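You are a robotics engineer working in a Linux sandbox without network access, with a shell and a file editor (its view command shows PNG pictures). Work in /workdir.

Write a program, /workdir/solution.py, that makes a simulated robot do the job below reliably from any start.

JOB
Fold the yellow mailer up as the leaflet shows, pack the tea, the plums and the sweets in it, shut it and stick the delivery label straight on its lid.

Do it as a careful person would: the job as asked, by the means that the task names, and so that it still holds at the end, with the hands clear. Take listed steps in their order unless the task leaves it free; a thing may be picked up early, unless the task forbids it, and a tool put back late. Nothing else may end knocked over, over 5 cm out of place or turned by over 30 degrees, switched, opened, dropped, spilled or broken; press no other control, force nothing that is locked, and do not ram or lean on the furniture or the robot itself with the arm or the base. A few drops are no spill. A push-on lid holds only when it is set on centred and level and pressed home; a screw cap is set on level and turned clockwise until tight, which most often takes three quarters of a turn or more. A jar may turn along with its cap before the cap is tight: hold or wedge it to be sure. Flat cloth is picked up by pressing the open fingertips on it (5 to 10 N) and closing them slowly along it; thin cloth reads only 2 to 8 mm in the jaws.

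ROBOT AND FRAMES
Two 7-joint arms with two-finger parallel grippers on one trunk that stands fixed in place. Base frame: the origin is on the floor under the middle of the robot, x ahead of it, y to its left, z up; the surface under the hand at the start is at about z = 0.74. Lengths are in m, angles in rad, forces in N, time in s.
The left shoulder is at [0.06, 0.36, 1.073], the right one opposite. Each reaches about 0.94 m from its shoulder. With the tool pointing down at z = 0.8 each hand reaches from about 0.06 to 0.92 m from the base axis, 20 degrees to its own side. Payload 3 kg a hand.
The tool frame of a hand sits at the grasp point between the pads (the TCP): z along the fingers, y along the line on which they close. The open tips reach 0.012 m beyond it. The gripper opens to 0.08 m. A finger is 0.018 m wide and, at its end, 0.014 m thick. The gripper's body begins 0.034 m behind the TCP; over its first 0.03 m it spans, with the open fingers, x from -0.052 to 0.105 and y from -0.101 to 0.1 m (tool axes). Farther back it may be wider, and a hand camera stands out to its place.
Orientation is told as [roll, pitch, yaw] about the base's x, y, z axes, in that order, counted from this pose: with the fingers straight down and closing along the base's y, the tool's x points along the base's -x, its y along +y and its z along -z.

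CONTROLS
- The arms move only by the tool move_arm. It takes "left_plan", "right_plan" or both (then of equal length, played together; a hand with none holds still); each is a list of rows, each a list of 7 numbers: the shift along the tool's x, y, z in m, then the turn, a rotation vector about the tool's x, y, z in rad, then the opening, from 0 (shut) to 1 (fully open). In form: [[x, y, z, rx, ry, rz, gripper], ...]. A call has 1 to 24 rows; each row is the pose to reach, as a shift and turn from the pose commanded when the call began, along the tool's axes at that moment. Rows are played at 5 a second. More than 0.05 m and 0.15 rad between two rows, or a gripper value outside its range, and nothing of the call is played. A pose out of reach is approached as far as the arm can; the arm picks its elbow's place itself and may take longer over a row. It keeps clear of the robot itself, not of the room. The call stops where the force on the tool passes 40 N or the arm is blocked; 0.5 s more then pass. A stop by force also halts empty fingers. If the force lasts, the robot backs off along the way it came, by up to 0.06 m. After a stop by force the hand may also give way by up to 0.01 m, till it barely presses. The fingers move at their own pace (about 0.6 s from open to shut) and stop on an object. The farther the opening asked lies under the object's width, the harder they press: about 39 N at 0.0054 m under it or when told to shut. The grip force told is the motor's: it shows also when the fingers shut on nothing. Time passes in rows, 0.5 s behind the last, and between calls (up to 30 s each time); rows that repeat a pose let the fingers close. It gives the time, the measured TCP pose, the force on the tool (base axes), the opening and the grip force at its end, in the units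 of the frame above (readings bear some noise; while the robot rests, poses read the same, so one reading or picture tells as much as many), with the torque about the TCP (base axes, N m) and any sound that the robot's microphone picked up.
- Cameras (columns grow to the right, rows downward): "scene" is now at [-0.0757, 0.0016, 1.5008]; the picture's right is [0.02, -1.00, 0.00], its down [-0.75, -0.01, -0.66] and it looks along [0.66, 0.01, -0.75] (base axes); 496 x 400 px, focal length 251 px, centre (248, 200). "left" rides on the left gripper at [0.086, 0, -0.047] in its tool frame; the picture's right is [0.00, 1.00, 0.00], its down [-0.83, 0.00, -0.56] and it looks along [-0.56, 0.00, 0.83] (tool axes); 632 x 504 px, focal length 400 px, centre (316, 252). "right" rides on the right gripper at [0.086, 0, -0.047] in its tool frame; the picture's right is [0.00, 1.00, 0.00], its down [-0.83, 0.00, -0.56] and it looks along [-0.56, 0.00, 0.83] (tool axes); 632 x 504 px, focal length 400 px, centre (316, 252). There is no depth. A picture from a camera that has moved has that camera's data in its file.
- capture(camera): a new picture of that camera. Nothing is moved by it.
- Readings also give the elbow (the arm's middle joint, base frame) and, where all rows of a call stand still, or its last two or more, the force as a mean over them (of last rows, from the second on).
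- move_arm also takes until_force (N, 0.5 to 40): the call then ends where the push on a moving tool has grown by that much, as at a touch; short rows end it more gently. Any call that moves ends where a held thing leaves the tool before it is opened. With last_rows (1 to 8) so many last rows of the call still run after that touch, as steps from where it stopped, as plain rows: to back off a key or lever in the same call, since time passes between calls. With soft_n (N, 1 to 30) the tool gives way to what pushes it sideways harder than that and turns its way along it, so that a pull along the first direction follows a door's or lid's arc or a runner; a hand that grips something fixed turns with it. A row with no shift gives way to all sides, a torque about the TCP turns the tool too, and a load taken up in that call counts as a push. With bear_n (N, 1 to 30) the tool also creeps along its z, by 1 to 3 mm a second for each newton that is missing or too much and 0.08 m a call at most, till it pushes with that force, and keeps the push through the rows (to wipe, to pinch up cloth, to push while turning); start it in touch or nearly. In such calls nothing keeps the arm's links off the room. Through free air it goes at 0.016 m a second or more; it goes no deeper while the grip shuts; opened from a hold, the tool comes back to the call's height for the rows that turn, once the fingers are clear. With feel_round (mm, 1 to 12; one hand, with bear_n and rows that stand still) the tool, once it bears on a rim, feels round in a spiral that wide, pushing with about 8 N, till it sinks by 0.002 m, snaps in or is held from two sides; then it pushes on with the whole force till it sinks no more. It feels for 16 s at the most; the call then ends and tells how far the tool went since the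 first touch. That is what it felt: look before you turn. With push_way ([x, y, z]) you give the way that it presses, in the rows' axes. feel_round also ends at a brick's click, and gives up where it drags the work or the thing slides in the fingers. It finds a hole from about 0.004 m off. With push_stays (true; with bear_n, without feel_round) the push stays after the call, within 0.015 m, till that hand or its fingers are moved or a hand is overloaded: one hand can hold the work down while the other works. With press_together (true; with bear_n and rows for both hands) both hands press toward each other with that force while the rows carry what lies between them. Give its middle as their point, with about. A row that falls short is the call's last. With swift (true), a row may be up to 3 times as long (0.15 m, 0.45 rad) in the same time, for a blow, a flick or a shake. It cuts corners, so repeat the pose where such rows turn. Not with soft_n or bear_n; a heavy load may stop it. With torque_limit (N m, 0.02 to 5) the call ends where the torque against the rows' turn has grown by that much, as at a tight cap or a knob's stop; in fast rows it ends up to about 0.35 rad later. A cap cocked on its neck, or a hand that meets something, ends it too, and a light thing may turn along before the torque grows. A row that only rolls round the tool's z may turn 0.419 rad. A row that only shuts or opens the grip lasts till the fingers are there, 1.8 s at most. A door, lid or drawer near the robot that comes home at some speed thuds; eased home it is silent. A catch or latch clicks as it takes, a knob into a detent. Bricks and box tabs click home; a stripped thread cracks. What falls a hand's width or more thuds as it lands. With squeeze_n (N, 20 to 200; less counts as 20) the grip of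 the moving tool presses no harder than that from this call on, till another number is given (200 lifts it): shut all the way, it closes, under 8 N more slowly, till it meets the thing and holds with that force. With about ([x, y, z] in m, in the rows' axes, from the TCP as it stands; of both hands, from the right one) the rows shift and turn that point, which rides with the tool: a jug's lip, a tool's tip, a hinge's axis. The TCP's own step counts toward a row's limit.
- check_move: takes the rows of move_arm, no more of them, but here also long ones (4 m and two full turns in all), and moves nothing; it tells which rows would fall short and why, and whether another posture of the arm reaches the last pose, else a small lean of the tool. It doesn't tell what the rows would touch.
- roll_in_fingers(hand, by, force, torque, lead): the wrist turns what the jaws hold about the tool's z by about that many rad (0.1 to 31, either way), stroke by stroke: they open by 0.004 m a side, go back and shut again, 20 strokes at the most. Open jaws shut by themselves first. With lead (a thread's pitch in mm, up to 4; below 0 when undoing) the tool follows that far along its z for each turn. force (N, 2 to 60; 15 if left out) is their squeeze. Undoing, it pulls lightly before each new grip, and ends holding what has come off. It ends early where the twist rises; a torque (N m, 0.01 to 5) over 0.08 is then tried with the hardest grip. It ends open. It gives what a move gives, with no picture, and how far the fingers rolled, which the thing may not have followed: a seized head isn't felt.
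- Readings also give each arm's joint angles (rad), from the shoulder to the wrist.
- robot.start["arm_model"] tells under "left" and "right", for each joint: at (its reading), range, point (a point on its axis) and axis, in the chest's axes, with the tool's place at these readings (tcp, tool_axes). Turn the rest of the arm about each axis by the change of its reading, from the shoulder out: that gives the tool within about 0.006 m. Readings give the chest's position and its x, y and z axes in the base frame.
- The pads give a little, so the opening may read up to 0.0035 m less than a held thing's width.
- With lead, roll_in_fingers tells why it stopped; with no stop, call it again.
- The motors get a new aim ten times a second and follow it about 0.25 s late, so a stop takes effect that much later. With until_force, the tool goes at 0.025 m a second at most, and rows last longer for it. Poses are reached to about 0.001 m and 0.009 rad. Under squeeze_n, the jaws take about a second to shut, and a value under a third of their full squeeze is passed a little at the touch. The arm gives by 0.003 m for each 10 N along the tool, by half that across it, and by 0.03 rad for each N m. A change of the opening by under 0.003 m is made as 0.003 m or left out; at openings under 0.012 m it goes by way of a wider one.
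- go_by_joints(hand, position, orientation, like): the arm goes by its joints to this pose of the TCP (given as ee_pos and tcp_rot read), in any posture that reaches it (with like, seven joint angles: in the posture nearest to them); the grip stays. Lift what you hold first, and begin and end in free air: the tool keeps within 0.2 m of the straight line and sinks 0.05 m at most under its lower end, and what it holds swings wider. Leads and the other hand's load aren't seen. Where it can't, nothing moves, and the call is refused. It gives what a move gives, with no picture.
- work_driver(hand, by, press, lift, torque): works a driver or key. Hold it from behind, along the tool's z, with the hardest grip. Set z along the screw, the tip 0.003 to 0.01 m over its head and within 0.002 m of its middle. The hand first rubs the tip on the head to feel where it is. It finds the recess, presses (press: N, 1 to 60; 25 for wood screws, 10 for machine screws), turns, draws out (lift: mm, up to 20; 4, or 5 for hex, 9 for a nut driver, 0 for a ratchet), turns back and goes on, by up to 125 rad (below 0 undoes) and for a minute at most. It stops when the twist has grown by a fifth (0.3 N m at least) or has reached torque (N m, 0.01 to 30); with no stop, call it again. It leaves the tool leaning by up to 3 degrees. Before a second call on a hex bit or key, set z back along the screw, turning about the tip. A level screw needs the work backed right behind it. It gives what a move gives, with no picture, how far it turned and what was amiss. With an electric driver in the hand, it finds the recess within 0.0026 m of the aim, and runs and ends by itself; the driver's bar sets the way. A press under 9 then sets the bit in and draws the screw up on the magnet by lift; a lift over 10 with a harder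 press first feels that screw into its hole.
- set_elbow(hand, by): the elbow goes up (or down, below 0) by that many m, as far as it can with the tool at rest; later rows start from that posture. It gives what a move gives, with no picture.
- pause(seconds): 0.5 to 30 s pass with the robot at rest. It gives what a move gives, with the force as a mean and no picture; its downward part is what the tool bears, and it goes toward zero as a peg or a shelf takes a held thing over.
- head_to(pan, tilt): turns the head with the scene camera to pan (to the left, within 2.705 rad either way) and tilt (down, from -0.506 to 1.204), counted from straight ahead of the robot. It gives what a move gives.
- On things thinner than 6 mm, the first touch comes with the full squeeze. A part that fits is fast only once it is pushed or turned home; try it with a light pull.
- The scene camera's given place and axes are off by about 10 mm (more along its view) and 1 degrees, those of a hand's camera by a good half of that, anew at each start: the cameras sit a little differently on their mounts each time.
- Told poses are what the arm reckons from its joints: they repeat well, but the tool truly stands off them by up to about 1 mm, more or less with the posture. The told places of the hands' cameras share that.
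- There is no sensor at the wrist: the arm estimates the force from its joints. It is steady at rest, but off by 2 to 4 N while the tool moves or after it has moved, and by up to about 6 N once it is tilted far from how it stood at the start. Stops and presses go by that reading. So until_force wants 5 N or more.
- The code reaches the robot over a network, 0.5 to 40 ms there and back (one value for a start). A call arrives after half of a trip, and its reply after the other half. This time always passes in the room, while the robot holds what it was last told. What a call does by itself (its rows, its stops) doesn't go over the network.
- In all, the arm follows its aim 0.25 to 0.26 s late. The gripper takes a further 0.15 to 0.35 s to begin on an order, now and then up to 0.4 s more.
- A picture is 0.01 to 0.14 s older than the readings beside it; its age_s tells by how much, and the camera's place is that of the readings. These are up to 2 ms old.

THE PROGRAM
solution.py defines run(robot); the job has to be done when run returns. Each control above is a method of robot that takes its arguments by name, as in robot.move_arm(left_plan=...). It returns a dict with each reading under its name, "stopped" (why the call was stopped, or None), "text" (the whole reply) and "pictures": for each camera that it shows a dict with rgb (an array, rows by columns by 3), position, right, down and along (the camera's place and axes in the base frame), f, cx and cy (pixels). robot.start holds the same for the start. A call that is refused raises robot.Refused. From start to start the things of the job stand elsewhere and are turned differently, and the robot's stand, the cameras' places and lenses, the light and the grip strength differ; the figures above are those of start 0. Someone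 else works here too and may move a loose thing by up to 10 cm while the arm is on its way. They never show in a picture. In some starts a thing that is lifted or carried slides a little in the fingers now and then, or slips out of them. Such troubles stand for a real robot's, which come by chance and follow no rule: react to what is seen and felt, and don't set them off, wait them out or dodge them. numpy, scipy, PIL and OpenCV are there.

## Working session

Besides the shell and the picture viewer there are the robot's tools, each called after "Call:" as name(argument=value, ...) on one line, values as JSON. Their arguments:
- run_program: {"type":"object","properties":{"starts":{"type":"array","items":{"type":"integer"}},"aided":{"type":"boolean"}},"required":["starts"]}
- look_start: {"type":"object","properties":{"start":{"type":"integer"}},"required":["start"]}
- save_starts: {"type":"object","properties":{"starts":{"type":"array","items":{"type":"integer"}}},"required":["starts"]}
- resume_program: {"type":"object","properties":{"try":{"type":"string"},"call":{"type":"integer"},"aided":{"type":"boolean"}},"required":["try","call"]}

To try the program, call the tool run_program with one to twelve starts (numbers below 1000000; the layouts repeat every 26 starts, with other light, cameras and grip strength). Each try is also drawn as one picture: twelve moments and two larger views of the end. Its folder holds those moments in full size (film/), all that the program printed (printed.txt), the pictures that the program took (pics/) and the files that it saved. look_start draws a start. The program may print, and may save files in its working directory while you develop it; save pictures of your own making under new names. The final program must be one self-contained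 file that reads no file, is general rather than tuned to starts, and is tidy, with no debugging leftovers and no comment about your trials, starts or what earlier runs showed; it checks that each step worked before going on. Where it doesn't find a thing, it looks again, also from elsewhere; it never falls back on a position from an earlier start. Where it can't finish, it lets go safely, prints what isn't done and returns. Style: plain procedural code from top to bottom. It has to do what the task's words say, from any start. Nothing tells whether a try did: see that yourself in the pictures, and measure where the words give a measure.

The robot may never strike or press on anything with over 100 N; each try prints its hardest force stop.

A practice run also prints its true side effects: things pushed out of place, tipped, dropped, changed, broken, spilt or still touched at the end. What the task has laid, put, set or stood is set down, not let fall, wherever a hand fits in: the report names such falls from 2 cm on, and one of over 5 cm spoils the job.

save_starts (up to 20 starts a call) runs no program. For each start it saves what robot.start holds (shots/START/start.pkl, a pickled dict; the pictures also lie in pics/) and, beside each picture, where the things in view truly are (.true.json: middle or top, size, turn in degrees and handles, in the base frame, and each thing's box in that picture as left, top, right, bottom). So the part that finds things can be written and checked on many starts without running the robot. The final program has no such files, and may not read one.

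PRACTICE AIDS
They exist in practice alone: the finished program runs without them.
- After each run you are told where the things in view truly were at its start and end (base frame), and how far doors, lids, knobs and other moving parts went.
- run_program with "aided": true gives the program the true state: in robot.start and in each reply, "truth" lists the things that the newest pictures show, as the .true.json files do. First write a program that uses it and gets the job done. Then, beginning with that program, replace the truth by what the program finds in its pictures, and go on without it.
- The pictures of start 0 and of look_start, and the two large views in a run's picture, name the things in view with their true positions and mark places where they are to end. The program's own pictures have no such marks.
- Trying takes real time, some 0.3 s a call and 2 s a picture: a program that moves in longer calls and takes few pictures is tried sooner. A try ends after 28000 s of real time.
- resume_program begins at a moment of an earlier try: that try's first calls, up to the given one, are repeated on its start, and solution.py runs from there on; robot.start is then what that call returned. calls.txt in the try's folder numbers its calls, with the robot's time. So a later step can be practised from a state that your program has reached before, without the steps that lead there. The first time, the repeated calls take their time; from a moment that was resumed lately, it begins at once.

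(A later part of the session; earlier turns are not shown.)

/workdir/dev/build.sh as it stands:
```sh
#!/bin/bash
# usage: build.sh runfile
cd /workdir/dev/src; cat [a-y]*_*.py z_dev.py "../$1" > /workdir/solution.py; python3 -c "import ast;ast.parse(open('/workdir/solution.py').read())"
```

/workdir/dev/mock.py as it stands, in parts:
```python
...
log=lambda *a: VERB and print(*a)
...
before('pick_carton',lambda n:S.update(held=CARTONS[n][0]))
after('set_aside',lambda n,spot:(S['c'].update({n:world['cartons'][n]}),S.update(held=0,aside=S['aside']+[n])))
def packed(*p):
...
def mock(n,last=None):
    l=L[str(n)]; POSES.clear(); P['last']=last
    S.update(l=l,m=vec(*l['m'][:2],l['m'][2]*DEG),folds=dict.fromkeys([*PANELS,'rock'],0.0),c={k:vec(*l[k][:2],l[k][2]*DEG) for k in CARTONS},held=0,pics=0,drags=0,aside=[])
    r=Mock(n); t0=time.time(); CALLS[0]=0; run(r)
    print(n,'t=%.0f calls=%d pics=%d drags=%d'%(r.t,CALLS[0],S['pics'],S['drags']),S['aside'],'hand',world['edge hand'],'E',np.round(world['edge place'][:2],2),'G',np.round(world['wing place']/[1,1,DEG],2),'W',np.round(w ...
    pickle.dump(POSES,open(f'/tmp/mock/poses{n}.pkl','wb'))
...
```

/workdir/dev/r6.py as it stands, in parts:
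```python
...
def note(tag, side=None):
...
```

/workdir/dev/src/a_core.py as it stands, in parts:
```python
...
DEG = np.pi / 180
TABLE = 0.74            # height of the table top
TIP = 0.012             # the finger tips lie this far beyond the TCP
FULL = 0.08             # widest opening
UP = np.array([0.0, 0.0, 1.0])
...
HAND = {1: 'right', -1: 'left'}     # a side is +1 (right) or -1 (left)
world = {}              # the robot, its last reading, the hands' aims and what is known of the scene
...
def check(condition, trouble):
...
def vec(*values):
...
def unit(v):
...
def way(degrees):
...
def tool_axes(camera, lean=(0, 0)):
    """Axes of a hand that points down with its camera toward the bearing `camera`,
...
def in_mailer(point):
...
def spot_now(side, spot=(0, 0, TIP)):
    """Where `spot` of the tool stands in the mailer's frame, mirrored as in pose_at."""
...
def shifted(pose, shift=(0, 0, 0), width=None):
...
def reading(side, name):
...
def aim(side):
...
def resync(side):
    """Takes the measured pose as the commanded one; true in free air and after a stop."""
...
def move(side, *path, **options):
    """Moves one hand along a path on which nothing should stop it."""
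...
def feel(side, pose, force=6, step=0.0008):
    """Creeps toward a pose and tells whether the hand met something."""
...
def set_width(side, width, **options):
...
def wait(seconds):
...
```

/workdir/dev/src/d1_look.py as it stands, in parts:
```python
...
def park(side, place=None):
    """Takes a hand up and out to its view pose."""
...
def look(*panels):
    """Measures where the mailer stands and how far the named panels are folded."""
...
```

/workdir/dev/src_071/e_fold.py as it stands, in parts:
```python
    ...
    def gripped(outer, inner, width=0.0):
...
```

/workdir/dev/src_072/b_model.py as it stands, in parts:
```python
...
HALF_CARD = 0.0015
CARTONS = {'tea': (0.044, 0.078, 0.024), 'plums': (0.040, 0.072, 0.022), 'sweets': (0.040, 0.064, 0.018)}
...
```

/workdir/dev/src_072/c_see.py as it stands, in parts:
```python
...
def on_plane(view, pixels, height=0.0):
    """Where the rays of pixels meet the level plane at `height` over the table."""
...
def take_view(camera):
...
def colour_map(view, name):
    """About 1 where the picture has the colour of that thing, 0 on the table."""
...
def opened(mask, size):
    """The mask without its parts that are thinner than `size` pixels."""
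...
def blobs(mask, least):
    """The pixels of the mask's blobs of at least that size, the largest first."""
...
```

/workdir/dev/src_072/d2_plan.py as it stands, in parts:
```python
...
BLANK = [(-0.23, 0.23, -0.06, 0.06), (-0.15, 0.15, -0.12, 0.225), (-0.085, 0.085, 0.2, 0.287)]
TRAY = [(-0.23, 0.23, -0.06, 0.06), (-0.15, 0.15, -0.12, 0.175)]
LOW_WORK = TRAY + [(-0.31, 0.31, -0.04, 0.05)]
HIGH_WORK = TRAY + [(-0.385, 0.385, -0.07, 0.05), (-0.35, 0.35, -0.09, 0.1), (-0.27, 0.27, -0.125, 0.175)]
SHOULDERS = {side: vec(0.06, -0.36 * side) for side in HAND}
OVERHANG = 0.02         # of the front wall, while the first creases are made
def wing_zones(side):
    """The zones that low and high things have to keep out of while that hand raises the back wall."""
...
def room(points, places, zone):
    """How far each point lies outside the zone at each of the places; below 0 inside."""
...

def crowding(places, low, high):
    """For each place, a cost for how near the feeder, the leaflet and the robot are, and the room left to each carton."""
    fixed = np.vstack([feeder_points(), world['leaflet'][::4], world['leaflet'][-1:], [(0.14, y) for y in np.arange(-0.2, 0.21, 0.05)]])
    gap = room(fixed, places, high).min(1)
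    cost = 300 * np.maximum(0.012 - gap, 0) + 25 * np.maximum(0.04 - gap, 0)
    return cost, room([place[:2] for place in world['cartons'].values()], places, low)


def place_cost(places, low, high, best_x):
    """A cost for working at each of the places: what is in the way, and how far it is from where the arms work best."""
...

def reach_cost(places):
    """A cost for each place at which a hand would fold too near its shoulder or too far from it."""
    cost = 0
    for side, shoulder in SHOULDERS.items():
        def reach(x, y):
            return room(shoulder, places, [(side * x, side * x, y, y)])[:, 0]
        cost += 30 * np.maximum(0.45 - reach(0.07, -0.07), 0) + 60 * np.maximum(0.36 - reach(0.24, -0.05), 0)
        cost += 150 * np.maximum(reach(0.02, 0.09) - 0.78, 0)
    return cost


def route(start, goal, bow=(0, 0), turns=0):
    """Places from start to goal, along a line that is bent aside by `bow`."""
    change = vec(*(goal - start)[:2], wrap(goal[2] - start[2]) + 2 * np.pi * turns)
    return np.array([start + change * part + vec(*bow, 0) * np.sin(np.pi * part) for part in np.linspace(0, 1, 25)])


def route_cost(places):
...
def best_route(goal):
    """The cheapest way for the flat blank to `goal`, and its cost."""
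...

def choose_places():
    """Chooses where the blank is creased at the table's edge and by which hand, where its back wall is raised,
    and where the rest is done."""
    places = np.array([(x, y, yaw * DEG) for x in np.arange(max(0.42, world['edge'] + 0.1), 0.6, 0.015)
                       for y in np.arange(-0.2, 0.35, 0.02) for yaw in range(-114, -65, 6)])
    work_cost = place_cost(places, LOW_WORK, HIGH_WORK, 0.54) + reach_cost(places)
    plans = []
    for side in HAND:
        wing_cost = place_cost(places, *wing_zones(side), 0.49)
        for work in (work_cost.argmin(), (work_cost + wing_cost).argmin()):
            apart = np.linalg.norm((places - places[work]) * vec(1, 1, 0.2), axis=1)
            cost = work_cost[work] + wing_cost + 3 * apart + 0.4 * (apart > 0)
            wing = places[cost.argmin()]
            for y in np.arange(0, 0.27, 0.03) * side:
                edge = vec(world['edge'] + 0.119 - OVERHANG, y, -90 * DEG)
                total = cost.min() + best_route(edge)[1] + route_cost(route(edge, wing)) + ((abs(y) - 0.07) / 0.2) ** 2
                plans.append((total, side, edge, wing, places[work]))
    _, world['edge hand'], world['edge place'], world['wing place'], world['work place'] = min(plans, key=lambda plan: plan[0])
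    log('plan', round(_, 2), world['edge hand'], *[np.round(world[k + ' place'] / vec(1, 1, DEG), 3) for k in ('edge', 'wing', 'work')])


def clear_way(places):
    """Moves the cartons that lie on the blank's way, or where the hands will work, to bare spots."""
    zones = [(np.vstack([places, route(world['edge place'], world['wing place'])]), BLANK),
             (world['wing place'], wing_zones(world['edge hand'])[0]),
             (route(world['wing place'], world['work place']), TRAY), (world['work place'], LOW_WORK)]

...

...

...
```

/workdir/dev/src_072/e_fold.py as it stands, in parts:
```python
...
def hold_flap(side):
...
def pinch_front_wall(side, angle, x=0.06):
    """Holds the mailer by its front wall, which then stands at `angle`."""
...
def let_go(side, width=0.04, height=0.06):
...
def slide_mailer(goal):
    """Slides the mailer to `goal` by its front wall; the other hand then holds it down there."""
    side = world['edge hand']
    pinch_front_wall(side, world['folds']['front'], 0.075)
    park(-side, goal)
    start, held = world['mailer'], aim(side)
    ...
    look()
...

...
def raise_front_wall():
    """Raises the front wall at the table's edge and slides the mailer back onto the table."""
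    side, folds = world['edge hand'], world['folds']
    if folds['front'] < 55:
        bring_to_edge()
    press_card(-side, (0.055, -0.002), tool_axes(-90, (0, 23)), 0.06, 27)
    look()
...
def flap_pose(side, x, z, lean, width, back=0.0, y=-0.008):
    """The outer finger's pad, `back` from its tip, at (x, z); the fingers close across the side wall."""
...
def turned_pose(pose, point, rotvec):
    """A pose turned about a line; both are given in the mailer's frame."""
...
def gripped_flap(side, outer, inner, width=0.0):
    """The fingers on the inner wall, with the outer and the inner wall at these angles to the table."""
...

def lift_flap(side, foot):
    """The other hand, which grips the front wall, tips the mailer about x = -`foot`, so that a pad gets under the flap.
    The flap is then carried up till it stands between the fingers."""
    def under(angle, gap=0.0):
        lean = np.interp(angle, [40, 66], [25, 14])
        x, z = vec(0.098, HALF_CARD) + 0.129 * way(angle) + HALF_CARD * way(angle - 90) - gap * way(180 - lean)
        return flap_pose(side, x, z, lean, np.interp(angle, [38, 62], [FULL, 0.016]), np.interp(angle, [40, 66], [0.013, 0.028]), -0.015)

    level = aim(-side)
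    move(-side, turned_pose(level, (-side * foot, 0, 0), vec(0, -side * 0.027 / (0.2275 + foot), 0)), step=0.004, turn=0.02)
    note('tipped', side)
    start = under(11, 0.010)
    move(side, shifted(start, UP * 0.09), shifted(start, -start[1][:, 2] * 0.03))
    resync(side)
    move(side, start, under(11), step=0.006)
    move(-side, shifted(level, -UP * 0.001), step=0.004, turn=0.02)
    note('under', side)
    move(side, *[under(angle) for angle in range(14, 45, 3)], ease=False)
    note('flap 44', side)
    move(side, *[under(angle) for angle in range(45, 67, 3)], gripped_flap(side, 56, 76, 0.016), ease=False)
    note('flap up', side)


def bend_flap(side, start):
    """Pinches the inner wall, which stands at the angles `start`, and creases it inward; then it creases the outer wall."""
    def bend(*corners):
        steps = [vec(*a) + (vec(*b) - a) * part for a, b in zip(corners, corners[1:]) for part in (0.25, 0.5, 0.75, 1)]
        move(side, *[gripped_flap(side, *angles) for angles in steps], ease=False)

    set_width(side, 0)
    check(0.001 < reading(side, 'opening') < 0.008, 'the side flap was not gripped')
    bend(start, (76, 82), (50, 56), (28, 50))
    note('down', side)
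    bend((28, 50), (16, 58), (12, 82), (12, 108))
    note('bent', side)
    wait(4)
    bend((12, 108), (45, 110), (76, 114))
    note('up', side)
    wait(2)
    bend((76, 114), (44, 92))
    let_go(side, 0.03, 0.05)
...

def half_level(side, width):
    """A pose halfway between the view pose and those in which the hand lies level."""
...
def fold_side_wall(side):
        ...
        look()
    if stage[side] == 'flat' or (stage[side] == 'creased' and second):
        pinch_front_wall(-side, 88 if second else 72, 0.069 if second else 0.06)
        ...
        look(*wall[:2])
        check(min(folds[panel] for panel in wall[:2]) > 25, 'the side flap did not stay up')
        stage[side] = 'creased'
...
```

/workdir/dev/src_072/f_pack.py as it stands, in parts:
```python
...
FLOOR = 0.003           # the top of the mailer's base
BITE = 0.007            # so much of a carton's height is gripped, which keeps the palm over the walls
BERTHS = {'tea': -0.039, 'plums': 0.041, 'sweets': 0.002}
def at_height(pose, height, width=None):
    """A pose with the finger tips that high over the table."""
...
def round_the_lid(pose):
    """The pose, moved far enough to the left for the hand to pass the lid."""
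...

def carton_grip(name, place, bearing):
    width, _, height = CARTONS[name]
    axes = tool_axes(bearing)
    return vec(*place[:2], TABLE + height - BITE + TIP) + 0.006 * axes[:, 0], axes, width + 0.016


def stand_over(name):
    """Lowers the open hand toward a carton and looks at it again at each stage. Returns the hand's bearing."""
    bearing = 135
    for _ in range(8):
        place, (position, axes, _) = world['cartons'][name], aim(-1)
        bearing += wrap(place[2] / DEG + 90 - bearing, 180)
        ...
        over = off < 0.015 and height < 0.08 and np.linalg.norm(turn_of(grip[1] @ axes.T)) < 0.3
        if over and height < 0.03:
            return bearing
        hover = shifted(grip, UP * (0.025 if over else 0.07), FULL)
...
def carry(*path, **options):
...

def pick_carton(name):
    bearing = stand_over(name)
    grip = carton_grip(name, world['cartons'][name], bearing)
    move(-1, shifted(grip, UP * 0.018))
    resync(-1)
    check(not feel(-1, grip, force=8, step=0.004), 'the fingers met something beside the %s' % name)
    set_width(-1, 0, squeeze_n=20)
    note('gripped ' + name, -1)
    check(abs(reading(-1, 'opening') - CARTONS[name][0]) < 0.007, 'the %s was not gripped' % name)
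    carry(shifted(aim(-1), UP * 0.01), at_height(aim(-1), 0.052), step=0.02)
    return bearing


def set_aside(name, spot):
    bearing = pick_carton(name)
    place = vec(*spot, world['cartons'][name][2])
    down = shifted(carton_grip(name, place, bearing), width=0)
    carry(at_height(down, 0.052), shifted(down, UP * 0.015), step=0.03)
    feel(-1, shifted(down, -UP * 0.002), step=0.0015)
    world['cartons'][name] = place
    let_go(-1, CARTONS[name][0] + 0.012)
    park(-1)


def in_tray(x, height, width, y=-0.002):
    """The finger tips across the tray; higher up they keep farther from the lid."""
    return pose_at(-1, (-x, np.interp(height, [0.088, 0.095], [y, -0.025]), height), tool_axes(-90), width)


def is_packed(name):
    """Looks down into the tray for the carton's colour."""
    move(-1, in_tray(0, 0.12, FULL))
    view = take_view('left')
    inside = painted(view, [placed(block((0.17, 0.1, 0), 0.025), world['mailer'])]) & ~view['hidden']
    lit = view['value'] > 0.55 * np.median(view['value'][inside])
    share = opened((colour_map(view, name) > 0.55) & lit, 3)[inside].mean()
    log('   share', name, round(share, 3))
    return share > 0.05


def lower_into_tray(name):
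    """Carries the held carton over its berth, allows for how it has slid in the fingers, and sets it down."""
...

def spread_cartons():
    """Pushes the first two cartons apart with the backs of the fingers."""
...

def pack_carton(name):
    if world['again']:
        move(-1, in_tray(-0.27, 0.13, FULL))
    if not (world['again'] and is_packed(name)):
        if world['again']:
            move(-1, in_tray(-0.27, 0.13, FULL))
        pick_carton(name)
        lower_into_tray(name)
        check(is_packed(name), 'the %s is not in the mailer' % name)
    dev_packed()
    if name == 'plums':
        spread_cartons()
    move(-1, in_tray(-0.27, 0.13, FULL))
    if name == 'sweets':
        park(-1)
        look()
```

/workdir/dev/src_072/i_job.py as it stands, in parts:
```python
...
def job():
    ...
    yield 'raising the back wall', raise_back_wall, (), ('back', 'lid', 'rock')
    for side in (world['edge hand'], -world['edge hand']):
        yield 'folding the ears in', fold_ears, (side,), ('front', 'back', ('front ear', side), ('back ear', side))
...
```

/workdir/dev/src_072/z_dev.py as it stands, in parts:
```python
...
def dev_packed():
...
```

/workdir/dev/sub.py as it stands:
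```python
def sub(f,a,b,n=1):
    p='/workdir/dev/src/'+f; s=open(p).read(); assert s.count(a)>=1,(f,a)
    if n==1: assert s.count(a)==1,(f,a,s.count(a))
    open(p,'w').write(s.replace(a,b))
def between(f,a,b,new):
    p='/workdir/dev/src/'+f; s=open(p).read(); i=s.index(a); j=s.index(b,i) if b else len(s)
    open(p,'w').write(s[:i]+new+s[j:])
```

```bash
cd /workdir; python3 - <<'E'
exec(open('/workdir/dev/sub.py').read())
between('f_pack.py','def carton_grip','def stand_over','''def carton_grip(name, place, bearing):
    """The open fingers round a carton. Near the shoulder the wrist has to lean away from it."""
    width, _, height = CARTONS[name]
    outward = place[:2] - SHOULDERS[-1]
    lean = np.interp(np.linalg.norm(outward), [0.21, 0.31], [22, 0])
    axes = tool_axes(bearing, lean * unit(outward))
    tips = vec(*place[:2] + 0.006 * way(bearing), TABLE + height - BITE - width / 2 * abs(axes[2, 1]))
    return tips - TIP * axes[:, 2], axes, width + 0.016


''')
sub('f_pack.py',"Returns the hand's bearing.","Returns the pose that grips it.")
sub('f_pack.py',"""        if over and height < 0.03:
            return bearing""","""        if over and height < 0.03:
            return grip""")
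between('f_pack.py','def pick_carton','def in_tray','''def pick_carton(name):
    """Lifts a carton off the table. Returns the pose in which it was gripped."""
    grip = stand_over(name)
    move(-1, shifted(grip, UP * 0.018))
    resync(-1)
    check(not feel(-1, grip, force=8, step=0.004), 'the fingers met something beside the %s' % name)
    set_width(-1, 0, squeeze_n=20)
    note('gripped ' + name, -1)
    check(abs(reading(-1, 'opening') - CARTONS[name][0]) < 0.007, 'the %s was not gripped' % name)
    carry(shifted(aim(-1), UP * 0.01), at_height(aim(-1), 0.052), step=0.02)
    return grip


def set_aside(name, grip, zones):
    """Carries the held carton to the nearest bare spot outside the zones and sets it down."""
    def distance_to(points):
        return np.linalg.norm(world['bare'][:, None] - np.reshape(points, (-1, 2)), axis=2).min(1)

    place, reach = world['cartons'][name], distance_to(SHOULDERS[-1])
    others = [world['cartons'][other][:2] for other in CARTONS if other != name]
    spare = np.min([room_outside(zones, world['bare']) - 0.07, distance_to(others) - 0.115, reach - 0.34, 0.75 - reach,
                    distance_to(world['leaflet']) - 0.15, distance_to(world['label'][:2]) - 0.25], 0)
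    spot = world['bare'][(distance_to(place[:2]) - 30 * np.minimum(spare, 0)).argmin()]
    down = shifted(grip, (*spot - place[:2], 0), 0)
    carry(at_height(down, 0.052), shifted(down, UP * 0.015), step=0.03)
    feel(-1, shifted(down, -UP * 0.002), step=0.0015)
    world['cartons'][name] = vec(*spot, place[2])
    let_go(-1, CARTONS[name][0] + 0.012)
    park(-1)


def clear_way(places):
    """Moves the cartons that lie on the blank's way, or where the hands will work, to bare spots."""
    zones = [(np.vstack([places, route(world['edge place'], world['wing place'])]), BLANK),
             (world['wing place'], wing_zones(world['wing hand'])[0]),
             (route(world['wing place'], world['work place']), TRAY), (world['work place'], LOW_WORK)]
    for name in CARTONS:
        if room_outside(zones, world['cartons'][name][:2]) < 0.05:
            set_aside(name, pick_carton(name), zones)


''')
between('f_pack.py','def lower_into_tray','def spread_cartons','''def offset_in_fingers(name):
    """How far the middle of the held carton lies beyond the finger tips, by where its near end is seen."""
    _, length, height = CARTONS[name]
    view, tips = take_view('left'), spot_now(-1)
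    for pixels in blobs(opened((colour_map(view, name) > 0.55) & ~view['hidden'], 7), 3000)[:1]:
        return np.percentile(in_mailer(on_plane(view, pixels, tips[2] + BITE - height))[:, 1], 0.3) + length / 2 - tips[1]
    return 0.006


def lower_into_tray(name):
    """Carries the held carton over its berth, allows for how it has slid in the fingers, and sets it down."""
    width, _, height = CARTONS[name]
    x, low = BERTHS[name], FLOOR + (CARTONS['tea'][2] + 0.002 if name == 'sweets' else height - BITE)
    carry(round_the_lid(aim(-1)), at_height(in_tray(-0.27, 0.096, 0), 0.052), in_tray(-0.22, 0.096, 0), in_tray(x, 0.096, 0), step=0.04)
    resync(-1)
    y = np.clip(0.003 - offset_in_fingers(name), -0.022, 0.002)
    log('   in hand', round(y * 1000, 1))
    carry(in_tray(x, 0.088, 0, y), in_tray(x, low + 0.016, 0, y), step=0.012)
    feel(-1, in_tray(x, low - 0.001, 0, y), step=0.0015)
    note('down ' + name, -1)
    set_width(-1, width + 0.005)
    move(-1, shifted(aim(-1), UP * 0.012), in_tray(x, 0.088, width + 0.005, y), in_tray(x, 0.11, width + 0.005), step=0.02)


''')
between('f_pack.py','def pack_carton',None,'''def pack_carton(name):
    beside = in_tray(-0.27, 0.13, FULL)
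    if world['again']:
        move(-1, beside)
    if not (world['again'] and is_packed(name)):
        if world['again']:
            move(-1, beside)
        grip = pick_carton(name)
        if grip[1][2, 2] > -np.cos(3 * DEG):
            set_aside(name, grip, [(world['mailer'], LOW_WORK)])
            pick_carton(name)
        lower_into_tray(name)
        check(is_packed(name), 'the %s is not in the mailer' % name)
    dev_packed()
    if name == 'plums':
        spread_cartons()
    move(-1, beside)
    if name == 'sweets':
        park(-1)
        look()


''')
between('d2_plan.py','def clear_way',None,'')
sub('d2_plan.py','''def crowding(''','''def room_outside(zones, points):
    """How far each point lies outside all of the zones, each of which is given with its places."""
    return np.min([room(points, places, zone).min(0) for places, zone in zones], 0)


def crowding(''')
between('d2_plan.py','def reach_cost','def route(','''def reach(side, places, x, y):
    """How far the point (x, y) of that hand's half lies from its shoulder at each of the places."""
    return room(SHOULDERS[side], places, [(side * x, side * x, y, y)])[:, 0]


def reach_cost(places):
    """A cost for each place at which a hand would fold too near its shoulder or too far from it."""
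    return sum(30 * np.maximum(0.45 - reach(side, places, 0.07, -0.07), 0) + 60 * np.maximum(0.36 - reach(side, places, 0.24, -0.05), 0)
               + 150 * np.maximum(reach(side, places, 0.02, 0.09) - 0.78, 0) for side in HAND)


''')
between('d2_plan.py','def choose_places',None,'''def choose_places():
    """Chooses where and by which hand the blank is creased at the table's edge, where and by which hand its back wall is raised,
    and where the rest is done."""
    places = np.array([(x, y, yaw * DEG) for x in np.arange(max(0.42, world['edge'] + 0.1), 0.6, 0.015)
                       for y in np.arange(-0.2, 0.35, 0.02) for yaw in range(-114, -65, 6)])
    work_cost = place_cost(places, LOW_WORK, HIGH_WORK, 0.54) + reach_cost(places)
    endings = []
    for side in HAND:
        wing_cost = place_cost(places, *wing_zones(side), 0.49) + 150 * np.maximum(reach(side, places, 0.16, 0.3) - 0.8, 0)
        for work in (work_cost.argmin(), (work_cost + wing_cost).argmin()):
            apart = np.linalg.norm((places - places[work]) * vec(1, 1, 0.2), axis=1)
            cost = work_cost[work] + wing_cost + 3 * apart + 0.4 * (apart > 0)
            endings.append((cost.min(), side, places[cost.argmin()], places[work]))
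    plans = []
    for side in HAND:
        for y in np.arange(0, 0.27, 0.03) * side:
            edge = vec(world['edge'] + 0.119 - OVERHANG, y, -90 * DEG)
            first = best_route(edge)[1] + ((abs(y) - 0.07) / 0.2) ** 2
            plans += [(first + route_cost(route(edge, wing)) + cost + 0.3 * (sweeper != side), side, edge, sweeper, wing, work)
                      for cost, sweeper, wing, work in endings]
    best = min(plans, key=lambda plan: plan[0])
    world.update(zip(['edge hand', 'edge place', 'wing hand', 'wing place', 'work place'], best[1:]))
    log('plan', round(best[0], 2), world['edge hand'], world['wing hand'], *[np.round(world[k + ' place'] / vec(1, 1, DEG), 3) for k in ('edge', 'wing', 'work')])


''')
sub('f_pack.py',"place, reach = world['cartons'][name], distance_to(SHOULDERS[-1])","place, radius = world['cartons'][name], distance_to(SHOULDERS[-1])")
sub('f_pack.py',"reach - 0.34, 0.75 - reach,","radius - 0.34, 0.75 - radius,")
sub('e_fold.py','''    side = world['edge hand']
    pinch_front_wall(side, world['folds']['front'], 0.075)''','''    side = world['edge hand']
    park(side)
    pinch_front_wall(side, world['folds']['front'], 0.075)''')
sub('e_fold.py','''    side, folds = world['edge hand'], world['folds']
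    if folds['back'] < 55:
        hold_flap(-side)
''','''    side, folds = world['wing hand'], world['folds']
    if folds['back'] < 55:
        hold_flap(-side)
        park(side)
''')
# side flap
between('e_fold.py','def lift_flap','def half_level','''def lift_flap(side, foot):
    """The other hand, which grips the front wall, tips the mailer about x = -`foot`, so that a pad gets under the flap.
    The flap is then carried up till it lies between the fingers."""
    def under(angle, gap=0.0):
        x, z = vec(0.098 + gap, HALF_CARD) + 0.129 * way(angle) + HALF_CARD * way(angle - 90)
        return flap_pose(side, x, z, np.interp(angle, [18, 42], [25, 38]), np.interp(angle, [27, 42], [FULL, 0.03]), 0.02, -0.015)

    level = aim(-side)
    move(-side, turned_pose(level, (-side * foot, 0, 0), vec(0, -side * 0.033 / (0.2275 + foot), 0)), step=0.004, turn=0.02)
    note('tipped', side)
    start = under(13, 0.012)
    move(side, shifted(start, UP * 0.09), shifted(start, -start[1][:, 2] * 0.03))
    resync(side)
    move(side, start, under(13), step=0.006)
    move(-side, shifted(level, -UP * 0.001), step=0.004, turn=0.02)
    note('under', side)
    move(side, *[under(angle) for angle in range(15, 43, 3)], ease=False)
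    note('flap 42', side)
    move(side, gripped_flap(side, 28, 50, 0.016), step=0.004, turn=0.03)
    note('flap up', side)


def bend_flap(side, start):
    """Pinches the inner wall, which stands at the angles `start`, and creases it inward; then it creases the outer wall."""
    def bend(*corners):
        steps = [vec(*a) + (vec(*b) - a) * part for a, b in zip(corners, corners[1:]) for part in (0.25, 0.5, 0.75, 1)]
        move(side, *[gripped_flap(side, *angles) for angles in steps], ease=False)

    set_width(side, 0)
    check(0.001 < reading(side, 'opening') < 0.008, 'the side flap was not gripped')
    bend(start, (52, 62), (76, 82))
    note('raised', side)
    bend((76, 82), (50, 56), (28, 50))
    note('down', side)
    bend((28, 50), (16, 58), (12, 82), (12, 108))
    note('bent', side)
    wait(4)
    bend((12, 108), (45, 110), (76, 114))
    note('up', side)
    wait(2)
    bend((76, 114), (44, 92))
    let_go(side, 0.03, 0.05)
    note('flap rest', side)


def raise_side_wall(side, foot):
    outer = world['folds']['outer', side]
    start = outer, outer + world['folds']['inner', side]
    if start[1] < 45:
        lift_flap(side, foot)
        start = 28, 50
    else:
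        grip = gripped_flap(side, *start, 0.05)
        move(side, shifted(grip, -grip[1][:, 2] * 0.06 + UP * 0.03), shifted(grip, -grip[1][:, 2] * 0.04))
        resync(side)
        move(side, grip, step=0.01)
    bend_flap(side, start)


''')
sub('e_fold.py',"""    if stage[side] == 'flat' or (stage""","""    if stage[side] == 'creased' and folds['outer', side] < 30:
        stage[side] = 'flat'
    if stage[side] == 'flat' or (stage""")
sub('e_fold.py',"check(min(folds[panel] for panel in wall[:2]) > 25, 'the side flap did not stay up')","check(folds[wall[0]] > 30 and folds[wall[1]] > 25, 'the side flap did not stay up')")
sub('i_job.py',"(world['edge hand'], -world['edge hand'])","(world['wing hand'], -world['wing hand'])")
E
sed -i "s/after('set_aside',lambda n,spot:/after('set_aside',lambda n,*a:/; s/'hand',world\['edge hand'\],/'hand',world['edge hand'],world['wing hand'],/" dev/mock.py
(python3 dev/mock.py 3 23 > /tmp/mk1.txt 2>&1 &) ; dev/build.sh r6.py; cat dev/r6.py | head -3
```

```text
_note = note
def note(tag, side=None):
    if tag.startswith('label'):
```

```bash
cd /workdir; cat > dev/r8.py <<'E'
def job():
    yield 'finding the things', survey, (), ()
    yield 'label', take_label, (), ()
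def attempt(step, *a, panels=()): return step(*a)
E
dev/build.sh r8.py; sleep 100; cat /tmp/mk1.txt
```

```text
Once more, as the carton slipped out of the fingers.
Once more, as the carton slipped out of the fingers.
Once more, as the carton slipped out of the fingers.
The mailer is folded, packed, shut and labelled.
3 t=899 calls=497 pics=94 drags=1 ['plums', 'sweets'] hand 1 -1 E [0.34 0.06] G [  0.46   0.12 -84.  ] W [   0.56    0.16 -102.  ] 11s
Once more, as the carton slipped out of the fingers.
Once more, as the carton slipped out of the fingers.
Once more, as the carton slipped out of the fingers.
The mailer is folded, packed, shut and labelled.
23 t=877 calls=484 pics=92 drags=1 ['tea'] hand 1 -1 E [0.44 0.12] G [  0.48   0.1  -90.  ] W [   0.53    0.14 -114.  ] 11s
```

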